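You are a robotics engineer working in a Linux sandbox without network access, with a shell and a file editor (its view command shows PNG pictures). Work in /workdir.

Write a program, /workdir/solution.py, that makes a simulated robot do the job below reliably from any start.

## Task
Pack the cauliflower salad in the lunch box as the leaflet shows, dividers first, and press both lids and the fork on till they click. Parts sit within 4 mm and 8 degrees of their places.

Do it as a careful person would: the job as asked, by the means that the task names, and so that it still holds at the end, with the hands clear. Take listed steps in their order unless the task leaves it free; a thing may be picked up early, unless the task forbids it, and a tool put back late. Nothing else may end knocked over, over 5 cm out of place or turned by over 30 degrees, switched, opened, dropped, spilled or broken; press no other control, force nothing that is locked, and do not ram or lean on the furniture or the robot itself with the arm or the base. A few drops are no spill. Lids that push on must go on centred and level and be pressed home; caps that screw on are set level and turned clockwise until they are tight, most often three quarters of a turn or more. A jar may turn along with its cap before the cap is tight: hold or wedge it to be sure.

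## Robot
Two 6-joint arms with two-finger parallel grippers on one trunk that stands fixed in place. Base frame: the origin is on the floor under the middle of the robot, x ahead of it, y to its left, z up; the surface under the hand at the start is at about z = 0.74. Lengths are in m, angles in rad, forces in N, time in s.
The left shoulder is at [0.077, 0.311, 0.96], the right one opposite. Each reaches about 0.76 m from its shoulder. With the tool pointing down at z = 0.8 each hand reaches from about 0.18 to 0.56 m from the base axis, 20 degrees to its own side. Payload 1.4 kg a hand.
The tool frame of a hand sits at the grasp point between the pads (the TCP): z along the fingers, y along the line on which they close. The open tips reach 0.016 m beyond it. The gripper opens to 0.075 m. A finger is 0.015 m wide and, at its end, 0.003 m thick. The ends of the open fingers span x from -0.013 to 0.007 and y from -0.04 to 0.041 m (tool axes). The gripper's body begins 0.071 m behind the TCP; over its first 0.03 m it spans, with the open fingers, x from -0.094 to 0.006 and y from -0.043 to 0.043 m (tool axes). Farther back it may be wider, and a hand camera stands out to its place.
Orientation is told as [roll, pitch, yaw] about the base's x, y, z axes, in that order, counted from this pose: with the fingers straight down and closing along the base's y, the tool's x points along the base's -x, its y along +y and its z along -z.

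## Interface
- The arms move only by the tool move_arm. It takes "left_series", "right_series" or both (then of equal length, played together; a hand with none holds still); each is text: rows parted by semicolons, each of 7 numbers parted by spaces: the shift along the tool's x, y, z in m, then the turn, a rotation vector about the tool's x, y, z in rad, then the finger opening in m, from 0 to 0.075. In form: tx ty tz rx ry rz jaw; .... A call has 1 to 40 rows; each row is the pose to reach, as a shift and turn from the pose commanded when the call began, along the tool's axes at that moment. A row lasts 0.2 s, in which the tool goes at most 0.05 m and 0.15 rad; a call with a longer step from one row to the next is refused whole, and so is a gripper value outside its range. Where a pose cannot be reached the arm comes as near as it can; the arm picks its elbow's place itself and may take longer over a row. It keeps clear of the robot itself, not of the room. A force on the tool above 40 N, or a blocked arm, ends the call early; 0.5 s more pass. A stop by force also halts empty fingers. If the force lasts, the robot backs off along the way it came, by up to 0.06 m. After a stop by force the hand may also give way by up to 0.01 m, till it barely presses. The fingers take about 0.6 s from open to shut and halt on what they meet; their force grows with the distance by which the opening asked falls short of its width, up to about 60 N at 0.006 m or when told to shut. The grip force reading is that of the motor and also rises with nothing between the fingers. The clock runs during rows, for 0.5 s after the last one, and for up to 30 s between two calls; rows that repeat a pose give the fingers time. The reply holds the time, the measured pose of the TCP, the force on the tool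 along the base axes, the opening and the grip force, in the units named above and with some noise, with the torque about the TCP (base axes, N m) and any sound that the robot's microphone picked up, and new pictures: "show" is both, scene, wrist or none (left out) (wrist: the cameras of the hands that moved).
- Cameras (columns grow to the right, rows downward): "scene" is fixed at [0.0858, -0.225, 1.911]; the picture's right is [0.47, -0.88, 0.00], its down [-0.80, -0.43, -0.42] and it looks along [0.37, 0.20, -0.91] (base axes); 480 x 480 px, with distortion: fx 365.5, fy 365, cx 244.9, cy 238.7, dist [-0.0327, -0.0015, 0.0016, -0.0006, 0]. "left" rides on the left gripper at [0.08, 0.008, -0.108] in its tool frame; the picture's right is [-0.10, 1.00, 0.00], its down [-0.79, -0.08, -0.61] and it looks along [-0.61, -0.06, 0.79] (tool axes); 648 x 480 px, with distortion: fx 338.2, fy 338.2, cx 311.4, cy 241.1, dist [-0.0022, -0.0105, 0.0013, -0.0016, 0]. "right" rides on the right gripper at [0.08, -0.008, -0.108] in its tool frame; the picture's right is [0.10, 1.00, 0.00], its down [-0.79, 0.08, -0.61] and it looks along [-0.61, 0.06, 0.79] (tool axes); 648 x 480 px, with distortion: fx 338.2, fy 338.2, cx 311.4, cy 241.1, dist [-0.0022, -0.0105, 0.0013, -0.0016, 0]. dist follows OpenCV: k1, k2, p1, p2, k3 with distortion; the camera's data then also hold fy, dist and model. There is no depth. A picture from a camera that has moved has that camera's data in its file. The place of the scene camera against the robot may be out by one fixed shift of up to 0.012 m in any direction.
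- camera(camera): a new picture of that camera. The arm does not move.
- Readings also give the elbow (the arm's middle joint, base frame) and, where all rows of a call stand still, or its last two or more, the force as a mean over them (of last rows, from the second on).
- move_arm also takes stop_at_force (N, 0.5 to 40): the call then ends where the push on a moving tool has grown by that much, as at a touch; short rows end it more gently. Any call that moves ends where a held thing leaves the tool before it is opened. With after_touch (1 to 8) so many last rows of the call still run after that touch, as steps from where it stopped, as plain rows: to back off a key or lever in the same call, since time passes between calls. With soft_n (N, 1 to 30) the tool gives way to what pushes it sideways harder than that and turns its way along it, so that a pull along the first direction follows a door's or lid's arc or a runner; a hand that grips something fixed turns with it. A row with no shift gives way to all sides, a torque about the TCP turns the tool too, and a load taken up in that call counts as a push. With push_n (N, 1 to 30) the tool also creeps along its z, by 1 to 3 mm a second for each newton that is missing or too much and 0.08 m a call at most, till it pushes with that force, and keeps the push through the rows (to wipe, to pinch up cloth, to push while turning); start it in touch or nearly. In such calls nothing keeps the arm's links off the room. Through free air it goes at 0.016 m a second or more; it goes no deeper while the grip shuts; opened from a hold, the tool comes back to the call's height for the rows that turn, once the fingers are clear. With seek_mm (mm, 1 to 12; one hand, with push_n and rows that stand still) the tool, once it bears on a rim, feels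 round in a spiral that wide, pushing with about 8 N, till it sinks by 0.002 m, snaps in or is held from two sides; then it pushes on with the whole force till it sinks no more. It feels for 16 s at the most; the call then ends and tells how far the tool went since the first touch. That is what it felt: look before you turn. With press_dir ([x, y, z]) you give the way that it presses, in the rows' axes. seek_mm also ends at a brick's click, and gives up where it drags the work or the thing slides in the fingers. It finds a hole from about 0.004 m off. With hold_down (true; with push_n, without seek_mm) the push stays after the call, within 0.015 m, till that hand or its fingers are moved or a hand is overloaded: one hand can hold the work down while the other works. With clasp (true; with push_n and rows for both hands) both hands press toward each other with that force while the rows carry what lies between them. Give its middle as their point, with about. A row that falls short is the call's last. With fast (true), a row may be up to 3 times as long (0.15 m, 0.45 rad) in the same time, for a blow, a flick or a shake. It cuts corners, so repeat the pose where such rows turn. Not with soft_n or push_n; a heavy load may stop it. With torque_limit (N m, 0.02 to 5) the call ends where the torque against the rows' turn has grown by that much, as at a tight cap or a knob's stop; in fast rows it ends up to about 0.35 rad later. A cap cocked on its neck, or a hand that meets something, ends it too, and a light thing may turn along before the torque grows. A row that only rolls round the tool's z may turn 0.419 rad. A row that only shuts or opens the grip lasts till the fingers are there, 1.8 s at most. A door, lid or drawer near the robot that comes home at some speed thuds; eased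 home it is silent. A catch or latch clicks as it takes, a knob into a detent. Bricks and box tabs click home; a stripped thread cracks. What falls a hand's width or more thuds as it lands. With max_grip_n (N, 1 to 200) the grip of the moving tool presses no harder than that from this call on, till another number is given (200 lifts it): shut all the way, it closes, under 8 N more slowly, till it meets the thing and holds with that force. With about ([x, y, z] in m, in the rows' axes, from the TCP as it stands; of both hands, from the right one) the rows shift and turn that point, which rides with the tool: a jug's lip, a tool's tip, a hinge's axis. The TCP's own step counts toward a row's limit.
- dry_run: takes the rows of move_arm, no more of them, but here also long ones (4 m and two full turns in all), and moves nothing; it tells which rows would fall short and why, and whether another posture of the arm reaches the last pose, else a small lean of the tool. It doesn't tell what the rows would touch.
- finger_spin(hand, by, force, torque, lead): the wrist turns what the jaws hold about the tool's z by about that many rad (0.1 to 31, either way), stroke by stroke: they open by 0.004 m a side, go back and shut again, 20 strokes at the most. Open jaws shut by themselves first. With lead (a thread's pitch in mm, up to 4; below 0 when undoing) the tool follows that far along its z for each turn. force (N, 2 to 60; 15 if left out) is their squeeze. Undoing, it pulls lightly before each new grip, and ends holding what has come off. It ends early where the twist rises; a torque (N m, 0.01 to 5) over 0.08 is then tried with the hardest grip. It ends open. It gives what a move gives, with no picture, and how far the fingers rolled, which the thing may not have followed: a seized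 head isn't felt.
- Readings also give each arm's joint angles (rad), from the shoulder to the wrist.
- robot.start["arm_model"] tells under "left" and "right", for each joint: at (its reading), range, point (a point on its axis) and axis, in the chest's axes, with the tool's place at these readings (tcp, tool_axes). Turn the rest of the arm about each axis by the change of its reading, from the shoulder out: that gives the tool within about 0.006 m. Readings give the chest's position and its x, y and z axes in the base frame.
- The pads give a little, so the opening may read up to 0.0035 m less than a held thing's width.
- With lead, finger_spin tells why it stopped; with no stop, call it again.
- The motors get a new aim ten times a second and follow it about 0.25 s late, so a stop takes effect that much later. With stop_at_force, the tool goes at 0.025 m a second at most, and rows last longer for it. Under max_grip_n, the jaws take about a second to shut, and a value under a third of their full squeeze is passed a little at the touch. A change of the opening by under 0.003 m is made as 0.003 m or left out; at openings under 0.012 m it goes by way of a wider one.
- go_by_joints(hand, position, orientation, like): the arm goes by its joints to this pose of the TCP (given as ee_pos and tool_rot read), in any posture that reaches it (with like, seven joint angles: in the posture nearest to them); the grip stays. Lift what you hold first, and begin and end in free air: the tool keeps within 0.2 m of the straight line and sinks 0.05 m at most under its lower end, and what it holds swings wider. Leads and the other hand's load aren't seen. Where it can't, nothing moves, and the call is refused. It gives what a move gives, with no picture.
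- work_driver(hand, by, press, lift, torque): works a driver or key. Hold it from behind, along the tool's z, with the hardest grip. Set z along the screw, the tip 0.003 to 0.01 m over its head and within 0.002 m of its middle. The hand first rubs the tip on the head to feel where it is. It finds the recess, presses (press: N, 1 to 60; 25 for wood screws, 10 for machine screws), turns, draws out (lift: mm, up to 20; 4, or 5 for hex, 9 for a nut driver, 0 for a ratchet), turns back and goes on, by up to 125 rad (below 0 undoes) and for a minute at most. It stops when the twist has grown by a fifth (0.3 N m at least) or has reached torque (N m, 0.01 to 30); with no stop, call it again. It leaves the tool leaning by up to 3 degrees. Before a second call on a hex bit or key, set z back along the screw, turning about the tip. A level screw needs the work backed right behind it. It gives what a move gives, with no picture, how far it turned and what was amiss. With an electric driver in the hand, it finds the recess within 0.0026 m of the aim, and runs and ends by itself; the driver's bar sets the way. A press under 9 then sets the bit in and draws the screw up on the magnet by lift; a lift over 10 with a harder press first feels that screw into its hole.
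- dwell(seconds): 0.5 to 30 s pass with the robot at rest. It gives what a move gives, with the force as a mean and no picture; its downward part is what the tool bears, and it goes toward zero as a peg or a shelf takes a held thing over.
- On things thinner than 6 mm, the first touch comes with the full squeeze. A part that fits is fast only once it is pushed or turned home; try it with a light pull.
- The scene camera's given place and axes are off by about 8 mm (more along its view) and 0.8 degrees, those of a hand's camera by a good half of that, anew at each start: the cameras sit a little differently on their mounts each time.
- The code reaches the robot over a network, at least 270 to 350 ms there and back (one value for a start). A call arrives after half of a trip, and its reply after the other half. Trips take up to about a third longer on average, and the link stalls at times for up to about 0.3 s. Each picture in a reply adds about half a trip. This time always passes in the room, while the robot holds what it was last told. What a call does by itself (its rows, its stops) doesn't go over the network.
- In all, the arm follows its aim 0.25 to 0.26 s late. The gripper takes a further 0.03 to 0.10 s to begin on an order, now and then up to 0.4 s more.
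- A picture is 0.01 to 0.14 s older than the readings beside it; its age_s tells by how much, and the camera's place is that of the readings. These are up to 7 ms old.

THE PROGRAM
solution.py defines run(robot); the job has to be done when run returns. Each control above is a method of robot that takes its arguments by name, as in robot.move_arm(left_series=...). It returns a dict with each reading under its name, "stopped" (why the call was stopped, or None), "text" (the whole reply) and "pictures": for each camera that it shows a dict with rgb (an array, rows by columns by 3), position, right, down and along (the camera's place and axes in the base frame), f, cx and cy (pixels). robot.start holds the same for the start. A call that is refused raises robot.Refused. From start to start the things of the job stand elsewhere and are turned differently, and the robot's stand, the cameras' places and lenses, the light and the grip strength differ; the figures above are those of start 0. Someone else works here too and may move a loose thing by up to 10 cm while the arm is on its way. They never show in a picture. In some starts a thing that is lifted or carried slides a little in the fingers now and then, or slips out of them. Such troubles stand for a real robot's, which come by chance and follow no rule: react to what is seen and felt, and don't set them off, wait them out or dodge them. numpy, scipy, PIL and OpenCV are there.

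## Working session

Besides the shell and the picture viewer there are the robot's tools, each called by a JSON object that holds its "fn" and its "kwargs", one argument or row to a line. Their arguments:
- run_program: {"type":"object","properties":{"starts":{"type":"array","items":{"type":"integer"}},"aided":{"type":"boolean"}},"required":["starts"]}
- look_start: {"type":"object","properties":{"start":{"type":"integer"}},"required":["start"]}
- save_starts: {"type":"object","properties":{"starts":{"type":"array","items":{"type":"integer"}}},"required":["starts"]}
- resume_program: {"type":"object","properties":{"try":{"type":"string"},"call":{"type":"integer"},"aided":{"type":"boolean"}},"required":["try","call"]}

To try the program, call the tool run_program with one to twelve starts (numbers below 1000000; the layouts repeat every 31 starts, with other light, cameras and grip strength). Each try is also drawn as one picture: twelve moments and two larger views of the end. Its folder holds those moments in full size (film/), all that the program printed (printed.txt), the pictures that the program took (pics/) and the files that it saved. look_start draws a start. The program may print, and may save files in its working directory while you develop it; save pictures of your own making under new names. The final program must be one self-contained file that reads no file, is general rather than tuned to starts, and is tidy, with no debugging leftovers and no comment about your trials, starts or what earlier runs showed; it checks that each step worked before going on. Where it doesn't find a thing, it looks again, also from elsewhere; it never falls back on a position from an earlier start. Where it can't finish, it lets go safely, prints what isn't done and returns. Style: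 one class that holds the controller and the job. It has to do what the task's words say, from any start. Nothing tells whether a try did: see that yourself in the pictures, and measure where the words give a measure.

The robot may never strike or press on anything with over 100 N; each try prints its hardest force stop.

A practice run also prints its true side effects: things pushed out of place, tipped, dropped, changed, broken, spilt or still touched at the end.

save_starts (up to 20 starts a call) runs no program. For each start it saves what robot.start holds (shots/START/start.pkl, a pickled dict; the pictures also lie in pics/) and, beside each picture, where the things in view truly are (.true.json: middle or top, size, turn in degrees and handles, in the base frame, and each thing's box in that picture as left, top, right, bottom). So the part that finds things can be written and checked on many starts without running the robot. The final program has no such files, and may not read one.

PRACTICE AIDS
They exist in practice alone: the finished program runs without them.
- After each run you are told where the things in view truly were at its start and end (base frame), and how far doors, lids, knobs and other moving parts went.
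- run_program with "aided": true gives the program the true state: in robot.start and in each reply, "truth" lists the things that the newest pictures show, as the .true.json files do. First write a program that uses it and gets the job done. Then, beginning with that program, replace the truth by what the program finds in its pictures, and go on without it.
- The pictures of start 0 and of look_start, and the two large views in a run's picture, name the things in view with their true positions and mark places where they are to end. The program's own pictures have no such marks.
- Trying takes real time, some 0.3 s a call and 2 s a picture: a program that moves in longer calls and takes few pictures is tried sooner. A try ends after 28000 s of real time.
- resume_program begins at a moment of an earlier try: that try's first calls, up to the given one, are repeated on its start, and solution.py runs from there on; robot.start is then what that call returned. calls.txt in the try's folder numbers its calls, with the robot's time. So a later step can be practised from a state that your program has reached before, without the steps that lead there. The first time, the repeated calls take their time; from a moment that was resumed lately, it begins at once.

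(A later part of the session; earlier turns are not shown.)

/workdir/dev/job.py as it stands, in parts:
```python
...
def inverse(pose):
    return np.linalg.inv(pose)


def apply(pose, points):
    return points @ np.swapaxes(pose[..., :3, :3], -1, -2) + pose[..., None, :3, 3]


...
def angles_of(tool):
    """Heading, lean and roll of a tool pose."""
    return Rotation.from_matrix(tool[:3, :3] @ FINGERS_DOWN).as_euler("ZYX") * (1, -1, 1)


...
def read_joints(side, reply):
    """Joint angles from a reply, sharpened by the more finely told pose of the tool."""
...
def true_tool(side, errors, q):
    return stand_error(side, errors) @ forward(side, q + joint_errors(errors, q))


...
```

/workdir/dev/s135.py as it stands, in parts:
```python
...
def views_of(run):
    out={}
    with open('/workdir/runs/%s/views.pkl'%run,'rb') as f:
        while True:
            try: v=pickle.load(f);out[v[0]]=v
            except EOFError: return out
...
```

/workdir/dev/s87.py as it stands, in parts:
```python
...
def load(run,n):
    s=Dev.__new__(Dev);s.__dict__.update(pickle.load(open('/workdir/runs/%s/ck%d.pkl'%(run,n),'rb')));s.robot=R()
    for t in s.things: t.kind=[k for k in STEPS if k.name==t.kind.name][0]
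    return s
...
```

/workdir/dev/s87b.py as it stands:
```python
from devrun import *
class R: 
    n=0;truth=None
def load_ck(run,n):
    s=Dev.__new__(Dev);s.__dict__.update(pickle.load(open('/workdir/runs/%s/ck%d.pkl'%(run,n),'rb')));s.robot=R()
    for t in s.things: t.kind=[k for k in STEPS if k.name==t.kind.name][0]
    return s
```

```bash
cd /workdir/dev; awk '$1>=108 && $1<=185' ../runs/056_start228/dev.txt | cut -c1-130; awk '$1>=405 && $1<=460' ../runs/056_start228/dev.txt | cut -c1-130; cat > s173.py <<'E'
from s135 import *
run='056_start228';L=load('/workdir/runs/'+run);V=views_of(run);s=load_ck(run,111)
for n in list(range(134,145))+list(range(176,183)):
    name,kw,r=L[n]
    if name=='camera': print(n,'cam',[(np.round(t['centre'],4).tolist(),t['yaw'],t['tilt']) for t in r.get('truth') or [] if t['name'] in('divider','lunch box')]);continue
    q=read_joints('right',r);T=true_tool('right',s.right.errors,q)
    print(n,mm(apply(inverse(s.box),T[None,:3,3])[0]),dg(angles_of(T)),q.round(2),np.round(r['right_ft_force'],0),np.round(r['right_wrist_torque'],1))
E
OMP_NUM_THREADS=1 python s173.py | sed 's/  */ /g'
```

```text
108   down [0.8, 1.5, 2.7] [0.5, -0.7, -0.1] att [-4.0, -0.0, -0.0] F [-1.0, -0.0, 2.0]
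108   SLOT from 59.5 to 2.7 el-0.39 F [-1.0, -0.0, 2.0]
108   let go est[0.9, 1.7, 2.9] t0 F [-1.0, -0.0, 2.0]
111   confirm divider 1 sc0.99 seen0.78 d [-0.1, -0.2, -0.3] est[-0.1, -0.2, -0.3] t0 TRUE[-0.7, -1.3, 0.0] t0
111 PICK divider [ 0.248 -0.191] right cost0.0 direct
113   confirm divider 1 sc0.97 seen1.00 d [-1.8, -0.1, -0.3] e[-1.1, -0.7, 2.6] t0/0
123   down [-0.7, -0.6, -1.0] [-0.3, 0.2, 0.7] att [77.0, -0.0, 0.0] F [-0.0, -1.0, 3.0]
127   grip sc0.87 seen0.39 w 2.0 d [-1.9, -0.0, 0.1] [-0.0, -1.8, 0.0] e[-1.3, -0.4, 2.7] t2/1
130   grip sc0.82 seen0.39 w 2.0 d [-0.2, 0.0, 0.0] [-0.0, -0.9, 0.0] e[-1.3, -0.9, 1.5] t1/1
133   grip sc0.82 seen0.39 w 2.0 d [0.0, -0.0, -0.1] [0.0, -0.5, 0.0] e[-0.1, -0.1, 2.0] t2/2
136   grip sc0.82 seen0.39 w 2.0 d [-0.1, -0.0, -0.1] [0.0, -0.1, 0.0] e[-0.4, 0.1, 2.2] t2/2
138   SLOT from 58.4 to 49.6 el-0.25 F [-6.0, -4.0, 7.0]
140   grip sc0.82 seen0.39 w 2.0 d [0.0, -0.0, -0.0] [0.0, -0.0, 0.0] e[-0.7, -0.6, 4.0] t0/2
143   down [-1.4, -1.3, 21.9] [-0.3, 0.7, 0.0] att [-4.0, -4.0, 0.0] F [4.0, 4.0, 9.0]
143   SLOT from 57.9 to 21.9 el-0.21 F [4.0, 4.0, 9.0]
144   PUT FAILED
145 STRAIGHTEN
152   down [-1.3, -0.4, 2.3] [-0.4, -0.3, 0.1] att [90.0, -0.0, 0.0] F [-1.0, -2.0, 6.0]
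160   straightened e[0.7, -2.5, 2.1] t0/1 [0.828, 0.872]
162   grip sc0.83 seen0.40 w 2.0 d [-2.4, 0.1, -1.2] [0.2, -3.2, 0.0] e[-0.8, -0.0, 1.5] t3/1
165   grip sc0.83 seen0.40 w 2.0 d [0.1, -0.0, -0.6] [0.1, -0.4, 0.0] e[-1.3, -0.3, 2.3] t0/3
170   grip sc0.80 seen0.39 w 2.0 d [-0.0, -0.1, -0.3] [0.1, 0.4, 0.0] e[-0.7, -0.3, 3.3] t1/2
171   SLOT from 56.3 to 48.3 el-0.26 F [-8.0, -5.0, 7.0]
173   grip sc0.82 seen0.39 w 2.0 d [-0.1, -0.0, -0.3] [0.1, -0.1, 0.0] e[-1.0, 0.1, 4.0] t1/2
176   grip sc0.80 seen0.39 w 2.0 d [0.1, -0.0, -0.2] [0.0, 0.1, 0.0] e[-0.6, 0.0, 4.0] t2/2
178   grip sc0.84 seen0.39 w 2.0 d [-0.0, -0.0, -0.0] [0.0, 0.2, 0.0] e[0.0, -0.5, 3.8] t2/2
181   down [-3.7, -2.3, 26.2] [-0.4, 1.5, -0.1] att [-4.0, -4.0, 0.0] F [0.0, 1.0, 9.0]
181   SLOT from 59.3 to 26.2 el-0.20 F [0.0, 1.0, 9.0]
182   PUT FAILED
183 STRAIGHTEN
405   down [-2.6, -2.3, 11.4] [-0.4, 0.2, 0.0] att [-4.0, -4.0, 0.0] F [-4.0, -3.0, 8.0]
405   SLOT from 59.8 to 11.4 el0.00 F [-4.0, -3.0, 8.0]
406   PUT FAILED
408   grip sc0.83 seen0.39 w 2.0 d [-0.3, 0.1, 0.2] [-0.0, -0.1, -0.0] e[-0.6, 0.2, 3.5] t0/2
415   down [0.9, 0.5, 5.1] [-0.1, -0.2, 0.4] att [0.0, -4.0, 0.0] F [-2.0, -1.0, 7.0]
416   PUT FAILED
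418   grip sc0.83 seen0.39 w 2.0 d [-0.1, 0.0, 0.1] [-0.0, -0.2, -0.0] e[0.1, 0.8, 3.0] t0/2
423   down [-0.8, -1.0, 5.0] [-0.2, 0.1, 0.0] att [0.0, -4.0, 0.0] F [-2.0, 0.0, 9.0]
424   PUT FAILED
424   PUT FAILED
424   PUT FAILED
424   PUT FAILED
424   PUT FAILED
424   PUT FAILED
424   PUT FAILED
426   grip sc0.83 seen0.39 w 2.0 d [0.0, -0.0, -0.1] [0.0, 0.1, 0.0] e[-1.4, -0.0, 3.2] t0/2
430   down [-0.1, 0.2, 4.5] [-0.3, -0.1, -0.1] att [0.0, -4.0, 0.0] F [-0.0, -0.0, 6.0]
432 STUDY divider [ 0.369 -0.14 ]
438   studied [0.93] e[1.2, -0.5, 0.1] t0/0
438 PICK divider [ 0.372 -0.14 ] right cost0.6 direct
440   confirm divider 1 sc0.99 seen1.00 d [-1.2, -0.0, -0.2] e[0.0, -0.5, -0.1] t0/0
446   down [0.3, -0.3, 0.1] [0.7, 0.5, -0.4] att [-0.0, -15.0, 0.0] F [-1.0, 0.0, 3.0]
450   grip sc0.77 seen0.28 w 2.0 d [0.7, 0.1, 0.0] [0.0, -1.9, 0.0] e[-0.8, 0.3, 1.3] t2/0
452   grip sc0.77 seen0.28 w 2.0 d [-0.1, -0.0, -0.2] [0.0, 0.1, 0.0] e[-0.8, -0.3, 1.2] t0/2
454   grip sc0.72 seen0.28 w 2.0 d [0.3, -0.0, 0.0] [0.0, 0.2, 0.0] e[-0.8, 0.5, 1.4] t2/2
459   down [-2.6, -0.6, 2.1] [-0.6, 0.6, 0.1] att [-4.0, -17.0, 0.0] F [-2.0, -2.0, 5.0]
459   SLOT from 54.7 to 2.1 el-0.13 F [-2.0, -2.0, 5.0]
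459   let go est[-2.7, -0.9, 1.7] t0 F [-2.0, -2.0, 5.0]
134 [-12.1, -41.1, 99.8] [-4.4, -1.6, 1.9] [ 0.66 0.75 -0.24 1. 0.08 0.77] [-4. -3. 1.] [-0.1 0.1 0.1]
135 [-12.1, -41.4, 99.7] [-4.1, -1.7, 1.9] [ 0.66 0.75 -0.24 1. 0.08 0.77] [-6. -4. 0.] [-0.1 0. -0.1]
136 cam [([0.387, 0.029, 0.765], -94.0, 0), ([0.389, -0.013, 0.822], 176.0, 2), ([0.387, 0.039, 0.766], 176.0, 0)]
137 [-12.8, -42.4, 100.2] [-4.1, -1.9, 1.7] [ 0.66 0.75 -0.24 1. 0.08 0.77] [-3. -3. -0.] [ 0. -0.1 -0. ]
138 [-14.2, -43.1, 91.3] [-4.1, -3.0, 0.8] [ 0.66 0.78 -0.25 1.01 0.08 0.77] [-5. -4. 8.] [-0.1 -0.6 -0.1]
139 [-14.2, -43.0, 101.9] [-4.1, -3.0, 0.7] [ 0.66 0.77 -0.27 1.05 0.08 0.77] [-1. 1. -3.] [ 0. -0.1 -0. ]
140 cam [([0.387, 0.029, 0.765], -94.0, 0), ([0.387, -0.014, 0.821], 176.0, 2), ([0.387, 0.04, 0.766], 176.0, 0)]
141 [-19.2, -48.6, 77.5] [-4.3, -5.6, -1.4] [ 0.66 0.83 -0.27 1.04 0.08 0.77] [-4. -3. 1.] [ 0. -0.1 -0. ]
142 [-18.6, -47.2, 67.5] [-4.3, -4.6, -0.4] [ 0.66 0.83 -0.22 0.97 0.09 0.77] [3. 4. 9.] [-0.2 -0.5 -0.1]
143 [-18.8, -47.3, 65.8] [-4.2, -4.3, -0.1] [ 0.66 0.82 -0.21 0.96 0.09 0.77] [4. 3. 9.] [-0.2 -0.5 -0.1]
144 [-18.9, -48.1, 112.2] [-4.3, -4.4, -0.2] [ 0.66 0.76 -0.29 1.11 0.09 0.77] [-0. 1. -5.] [ 0. -0. -0.]
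176 cam [([0.384, 0.028, 0.765], -94.0, 0), ([0.384, -0.016, 0.822], 176.0, 2), ([0.385, 0.039, 0.766], 176.0, 0)]
177 [-15.9, -44.1, 101.8] [-4.0, -2.5, 2.0] [ 0.66 0.74 -0.22 1. 0.09 0.76] [ 4. 3. -1.] [-0.1 0.1 -0.1]
178 cam [([0.384, 0.028, 0.765], -94.0, 0), ([0.384, -0.015, 0.822], 176.0, 2), ([0.385, 0.039, 0.766], 176.0, 0)]
179 [-23.8, -50.4, 70.8] [-4.1, -5.7, -0.6] [ 0.66 0.82 -0.21 0.99 0.09 0.76] [-5. -1. 2.] [-0.1 -0.1 -0.1]
180 [-22.3, -50.2, 68.1] [-4.1, -5.1, -0.5] [ 0.66 0.82 -0.2 0.97 0.09 0.76] [ 3. 3. 11.] [-0.2 -0.5 -0.1]
181 [-22.4, -50.1, 67.8] [-4.1, -5.1, -0.5] [ 0.66 0.82 -0.2 0.97 0.09 0.76] [1. 1. 8.] [-0.1 -0.3 -0.1]
182 [-20.3, -50.1, 113.7] [-3.9, -4.7, -0.3] [ 0.66 0.76 -0.29 1.11 0.09 0.76] [-0. 0. -4.] [ 0.1 -0. -0.1]
```

```bash
cd /workdir/dev; ls src; wc -l src/*.py; cat s172.py; grep -n "def " src/f_plan.py src/e_find.py
```

```text
a_base.py
b_pics.py
c_things.py
d_ctrl.py
e_find.py
f_plan.py
g_job.py
   314 src/a_base.py
   310 src/b_pics.py
   242 src/c_things.py
   426 src/d_ctrl.py
   224 src/e_find.py
   405 src/f_plan.py
   177 src/g_job.py
  2098 total
from s135 import *
import job,glob,re
for run in sys.argv[1:]:
    L=load('/workdir/runs/'+run);V=views_of(run);f='/workdir/runs/%s/dev.txt'%run
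    txt=open(f if os.path.exists(f) else f.replace('dev.txt','printed.txt')).read()
    m=int(re.search(r'(\d+) SURVEY',txt).group(1));s=load_ck(run,int(re.search(r'(\d+)   missing',txt).group(1)));old=s.things;b0=s.board
    views=[rebuild(s,L,V,n)[0] for n in [n for n in sorted(V) if n>m][:9]];s.things=[];s.say=lambda *a:0;c=time.process_time()
    ok=s.find_board(views);s.detect(views,s.box[:3,3],1.0,.3)
    d=[min([length(middle_of(t)-middle_of(o)) for o in old if o.kind is t.kind]) for t in s.things]
    print(run,ok,mm(length(s.board[:3,3]-b0[:3,3])),len(s.things),'maxd',mm(max(d)),s.things[np.argmax(d)].kind.name,'unsure',sum(not t.sure for t in s.things),sum(not t.sure for t in old),'%ds'%(time.process_time()-c),flush=True)
src/f_plan.py:4:    def seat(self, kind, index):
src/f_plan.py:11:    def appraise(self, arm, tools, jaw, blocks):
src/f_plan.py:27:    def cheapest(self, arm, thing, pose, grips, give=NO_SLACK, shove=NO_SLACK):
src/f_plan.py:38:    def leeway(self, thing, index):
src/f_plan.py:48:    def spots(self, thing, count=8):
src/f_plan.py:73:    def plan(self, thing, index):
src/f_plan.py:84:        def legs(spot, ends, rest):
src/f_plan.py:99:    def opening(self, thing, tool, width):
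src/f_plan.py:110:    def line_up(self, arm, goal, entry, lever):
src/f_plan.py:125:    def lower(self, arm, goal, heights, lever):
src/f_plan.py:135:    def pick(self, thing, leg):
src/f_plan.py:168:    def check_grip(self, arm, view):
src/f_plan.py:184:    def put(self, arm, spot, index):
src/f_plan.py:211:    def waiting_pose(self, arm, goal):
src/f_plan.py:220:    def aim_over(self, arm, index, variant, lever, recheck):
src/f_plan.py:232:    def slot_in(self, arm, goal, heights, lever):
src/f_plan.py:239:    def set_down(self, arm, target, variant, index):
src/f_plan.py:278:    def release(self, arm):
src/f_plan.py:288:    def straighten(self, arm):
src/f_plan.py:307:    def set_aside(self, arm):
src/f_plan.py:315:    def let_go(self, arm):
src/f_plan.py:325:    def side_strokes(self, thing, index):
src/f_plan.py:333:    def top_strokes(self, thing, index):
src/f_plan.py:350:    def slide(self, thing, index, strokes):
src/f_plan.py:371:    def press(self, thing):
src/e_find.py:4:    def find_board(self, views):
src/e_find.py:15:    def ground(self, points):
src/e_find.py:20:    def in_box(self, points, margin=0.0):
src/e_find.py:23:    def covered(self):
src/e_find.py:29:    def match(kind, guess, views, spread, widths, screens, spots=None):
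src/e_find.py:42:    def examine(self, kind, guess, views, screens, lift=0.0):
src/e_find.py:63:        def attempt(pose, rise, tilt, credit):
src/e_find.py:81:    def detect(self, views, middle, extent, least):
src/e_find.py:90:    def candidates(self, views, low, high, lift):
src/e_find.py:107:    def admit(self, finds, least):
src/e_find.py:118:    def of_kind(self, kind):
src/e_find.py:121:    def missing(self, kind):
src/e_find.py:124:    def survey(self):
src/e_find.py:143:    def follow_box(self, view):
src/e_find.py:160:    def move_box(self, pose):
src/e_find.py:166:    def recover_box(self, arm):
src/e_find.py:177:    def confirm(self, thing, views, tilt=0.003):
src/e_find.py:187:    def look_around(self, point):
src/e_find.py:202:    def study(self, thing):
```

```bash
cd /workdir/dev; cat src/e_find.py
```

```text
    # ------------------------------------------------------------------------------ finding the things

    def find_board(self, views):
        """Finds the cutting board, and by it the table's edges, the leaflet and the wall."""
        x, y = self.box[:2, 3]
        for guess in patches(views, BOARD_FACE, (x - 0.02, y + 0.24), (x + 0.15, y + 0.45), 2):
            found = fit(views, guess, [BOARD_TOP], [0.02, 0.02, 0.002, 0.003, 0.003, 0.02], (40, 25, 12, 6, 4))
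            if found.share > 0.5:
                self.board = level(*found.pose[:2, 3], TABLE, yaw_of(found.pose))
                self.room = ROBOT_BODY + carried(self.board, [BOARD, LEAFLET, WALL])
                return True
        return False

    def ground(self, points):
        """The height of what is under points, and their distance from the step at the board's edge."""
        step = distance(points * (1, 1, 0), solid(shift(z=-1 - TABLE) @ self.board, (*2 * BOARD.half[:2], 2)))
        return TABLE + np.where(step < 0, 2 * BOARD.half[2], BOX_FLOOR * self.in_box(points)), np.abs(step)

    def in_box(self, points, margin=0.0):
        return (np.abs((points - self.box[:3, 3]) @ self.box[:3, :2]) < np.array(BOX_SIZE[:2]) / 2 + margin).all(-1)

    def covered(self):
        """Whether the lid lies loose on the box and hides it."""
        return any(not lid.fast and self.in_box(lid.pose[:3, 3], 0.05) and not any(lid is arm.held for arm in self.arms)
                   for lid in self.of_kind(BOX_LID))

    @staticmethod
    def match(kind, guess, views, spread, widths, screens, spots=None):
        """Fits a thing to the views and scores the fit by its outline and by the colours of so many
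        spots, or leniently by the first."""
        found = fit(views[:4], guess, kind.parts, spread, widths, screens)
        if kind is POT_LID:
            sides = sorted(found.pose @ rolled(kind.height, 0, np.pi), key=tilt_of)
            found.pose = sides[1] if hollow(views[:4], sides[0]) else sides[0]
        fills = [filling(views, found.pose, area, screens, not spots) for area in kind.inside[:spots or 1]]
        found.fills = fills
        found.score = found.share * float(ramp(found.seen, 0.1, 0.3)) * np.prod(fills)
        found.sure = found.score > 0.5 and min(fills) > 0.85 and tilt_of(found.pose) < 0.06
        return found

    def examine(self, kind, guess, views, screens, lift=0.0):
        """Fits a thing near a rough pose, in each of the ways in which it may lie there, on the ground or
        on something that lifts it."""
        middle = apply(guess, UP[None] * kind.height / 2)[0]
        views = sorted([view for view in views if in_view(view, middle + UP * kind.height / 2)],
                       key=lambda view: length(view.pose[:3, 3] - middle))
        floor, step = self.ground(middle)
        upright = level(*middle[:2], guess[2, 3] if lift else floor + (0.005 if kind is DIVIDER else 0), yaw_of(guess))
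        firm, loose = (0.002, 0.003, 1.0), (0.005, 0.15, 0.94)      # spread in height and tilt, and credit
        tries = [(upright @ level(0, 0, 0, turn), *(loose if lift else firm))
                 for turn in ((0, np.pi) if kind is FORK else (0,))]
        if tilt_of(guess) > 0.06 or guess[2, 3] > upright[2, 3] + 0.004:
            tries.append((guess, *loose))
        at_edge = len(kind.turns) > 2 and step < 0.03
        if at_edge:
            outward = np.round(np.arctan2(*(middle - self.board[:3, 3])[1::-1]) / (np.pi / 2)) * np.pi / 2
            tries += [(level(*middle[:2], 2 * (TABLE + BOARD.half[2]) - floor), *firm),
                      (level(*middle[:2], TABLE + 0.006, outward) @ frame(about(1, 0.25)), 0.005, 0.2, 0.94)]
        spots = 1 if kind is CUCUMBER and self.in_box(middle) else len(kind.inside)     # its skin is too dark there
        finds = []

        def attempt(pose, rise, tilt, credit):
            spread = [0.01, 0.01, rise, tilt, tilt, max(1e-3 if len(kind.turns) > 2 else 0.1, tilt * (tilt > 0.1))]
            widths = (40, 25, 16, 10, 7, 6) if kind is BOX_LID and credit < 1 else (16, 10, 7, 6)
            found = self.match(kind, pose, views, spread, widths, screens, spots)
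            support = self.ground(apply(found.pose, ring(0.008, 0)))[0].max()
            found.score *= 0.6 if at_edge and credit == 1 and abs(found.pose[2, 3] - support) > 0.005 else credit
            finds.append(found)
            return found.score > 0.88

        if not any(attempt(*each) for each in tries):
            best = max(finds, key=lambda found: found.score).pose @ shift(z=kind.height / 2)
            for fall in kind.falls:
                pose = level(*best[:3, 3], yaw_of(best)) @ shift(z=-kind.height / 2) @ fall
                if attempt(pose, 0.003 + lift / 10, 0.15, 0.9) or max(found.score for found in finds) < 0.1:
                    break
        self.last_finds = finds
        return max(finds, key=lambda found: found.score)

    def detect(self, views, middle, extent, least):
        """Adds the missing things that the views show around a point. By the box they may lie on top of something."""
        low = np.maximum(middle[:2] - extent, self.board[:2, 3] + TABLE_LOW)
        high = np.minimum(middle[:2] + extent, self.board[:2, 3] + TABLE_HIGH)
        self.admit(self.candidates(views, low, high, 0.0), least)
        low, high = np.maximum(low, self.box[:2, 3] - (0.13, 0.17)), np.minimum(high, self.box[:2, 3] + (0.13, 0.17))
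        finds = [found for lift in (0.016, 0.032, 0.048, 0.064) for found in self.candidates(views, low, high, lift)]
        self.admit(finds, max(least, 0.45))

    def candidates(self, views, low, high, lift):
        """Fits of the missing kinds of things within these bounds. Those that have misled before count less."""
        screens, finds = self.screens(), []
        for kind in filter(self.missing, STEPS) if (high - low > 0.01).all() else ():
            count, first = len(kind.places), len(finds)
            for rank, guess in enumerate(patches(views, kind.face, low, high, 3 * count + 7, lift)):
                if rank >= count + 5 and (lift or sum(found.score > 0.5 for found in finds[first:]) >= count):
                    break
                if distance(guess[:3, 3] + 0.02 * UP, carried(self.board, [LEAFLET])[0]) > 0.01:
                    found = self.examine(kind, guess, views, screens, lift)
                    found.kind = kind
                    found.score *= 0.6 ** sum(other is kind and length(place - found.pose[:3, 3]) < 0.03
                                              for other, place in self.refuted)
                    finds.append(found)
        self.all_finds = finds
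        return finds

    def admit(self, finds, least):
        """Takes the best of the fits for things, unless they lie within something else."""
        for found in sorted(finds, key=lambda found: (found.kind is not BOX_LID, -found.score)):
            kind, foot = found.kind, found.pose[:3, 3]
            thing = Record(kind=kind, pose=found.pose, sure=found.sure, place=None, fast=False, doubted=False, tries=0)
            clash = (any(length(middle_of(thing) - middle_of(other)) < 0.025 for other in self.things)
                     or kind is DIVIDER and nearest(foot[None], self.solids(None, "bodies"), 0.01)[0] < 0
                     or kind is BOX_LID and self.in_box(foot, 0.06) and foot[2] < TABLE + 0.015)
            if found.score > least and not clash and self.missing(kind):
                self.things.append(thing)

    def of_kind(self, kind):
        return [thing for thing in self.things if thing.kind is kind]

    def missing(self, kind):
        return len(kind.places) - len(self.of_kind(kind))

    def survey(self):
        """Looks over the whole table, from other sides too as long as something is missing."""
        kept = [thing for thing in self.things if thing.place is not None]
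        for turn, lean, ahead in ((0, 0.1, 0), (0.6, 0.25, 0.04), (-0.6, 0.0, -0.03)):
            views = []
            for arm, targets in ((self.left, ((-0.12, 0.1), (0.1, 0.2), (0.1, 0.44), (-0.1, 0.48), (-0.1, 0.27))),
                                 (self.right, ((0.06, -0.35), (-0.11, -0.3), (-0.13, -0.05), (0.02, -0.03)))):
                for x, y in targets:
                    views.append(self.look_at(arm, self.box[:3, 3] + (x + ahead, y, 0), 0.28, lean, turn))
            views = [view for view in views if view]
            if self.board is not None or self.find_board(views):
                self.things = kept
                self.detect(views, self.box[:3, 3], 1.0, 0.3)
                if not any(self.missing(kind) for kind in STEPS):
                    return
                kept = [thing for thing in self.things if thing.sure or thing.place is not None]
        if self.board is None:
            raise RuntimeError("the cutting board was not found")

    def follow_box(self, view):
        """Takes the box to be where this view shows it, with all that is in it. Tells whether it is shown."""
        if self.covered():
            return False
        guess = level(*self.box[:2, 3], TABLE, yaw_of(self.box))
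        lid = next((thing for thing in self.of_kind(BOX_LID) if thing.fast), None)
        if view.arm.held and view.arm.held.kind is BOX_LID:
            view = cleared(view)
        slots = [FILLED_SLOTS[thing.place] for thing in self.of_kind(DIVIDER) if thing.fast]
        found = fit([view], guess, SHUT_BOX if lid else [BOX_SHELL] + BOX_RINGS + slots,
                    [0.002, 0.002, 0.0008, 0.003, 0.003, 0.01], (14, 8, 4, 3), self.solids(lid, "screens"))
        self.last_box = found
        if found.share < 0.4 or found.visible < 24:
            return False
        self.move_box(found.pose)
        return True

    def move_box(self, pose):
        for thing in self.things:
            if self.in_box(middle_of(thing)) and not any(thing is arm.held for arm in self.arms):
                thing.pose = pose @ inverse(self.box) @ thing.pose
        self.box = pose

    def recover_box(self, arm):
        """Finds the box anew from farther off."""
        for turn, lean in ((0, 0.1), (0.5, 0.3), (-0.5, 0.0)):
            view = self.look_at(arm, self.box[:3, 3], 0.3, lean, turn)
            found = view and not self.follow_box(view) and self.find_box(view)
            if found:
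                self.move_box(level(*found.pose[:2, 3], TABLE, yaw_of(found.pose)))
            if view and self.follow_box(view):
                return
        raise RuntimeError("the lunch box was lost from sight")

    def confirm(self, thing, views, tilt=0.003):
        """Corrects the pose of a thing by views that should show it. Tells whether they do."""
        tilt = max(tilt, 0.05 * (tilt_of(thing.pose) > 0.06))
        spread = [0.006, 0.006, 0.0015 + 0.01 * tilt, tilt, tilt, 1e-3 if len(thing.kind.turns) > 2 else 0.05]
        found = self.match(thing.kind, thing.pose, views, spread, (20, 12, 6, 4), self.screens(thing))
        self.last_confirm = found
        if found.score > 0.25:
            thing.pose = found.pose
        return found.score > 0.25

    def look_around(self, point):
        """Close views of a place from three sides. In the box they are steep, and lined up on the box."""
        arm = min(self.arms, key=lambda arm: length(point - SHOULDER[arm.side]))
        boxed, views = self.in_box(point) and not self.covered(), []
        for turn, lean in ((-0.7, 0.1), (0.0, -0.1), (0.7, 0.1)) if boxed else ((-0.9, 0.6), (0.0, 0.1), (0.9, 0.6)):
            view = self.look_at(arm, point, 0.21, lean, turn)
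            if view and (not boxed or self.follow_box(view)):
                view.box = self.box
                views.append(view)
        for view in views:
            view.pose = self.box @ inverse(view.box) @ view.pose
        if boxed and not views:
            self.recover_box(arm)
        return views

    def study(self, thing):
        """Looks closely at a thing that was not seen well. If it is not plainly there, a better fit is
        sought around it, and if it is gone, over the whole table."""
        middle = middle_of(thing)
        views = self.look_around(middle)
        found = self.examine(thing.kind, thing.pose, views, self.screens(thing))
        self.things = [other for other in self.things if other is not thing]
        if found.score < 0.3 and thing.doubted:
            self.refuted.append((thing.kind, thing.pose[:3, 3]))
        if found.score < 0.7:
            self.detect(views, middle, 0.11, max(0.5, found.score + 0.1))
        if self.missing(thing.kind) and found.score > 0.3:
            thing.pose, thing.sure = found.pose, True
            self.things.append(thing)
            return
        if self.missing(thing.kind):
            self.survey()
        for other in self.of_kind(thing.kind):
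            away = length(middle_of(other) - middle)
            if away < 0.06 and other.place is None:
                other.tries = max(other.tries, thing.tries)
            if away < 0.01:
                other.sure = other.doubted = True
```

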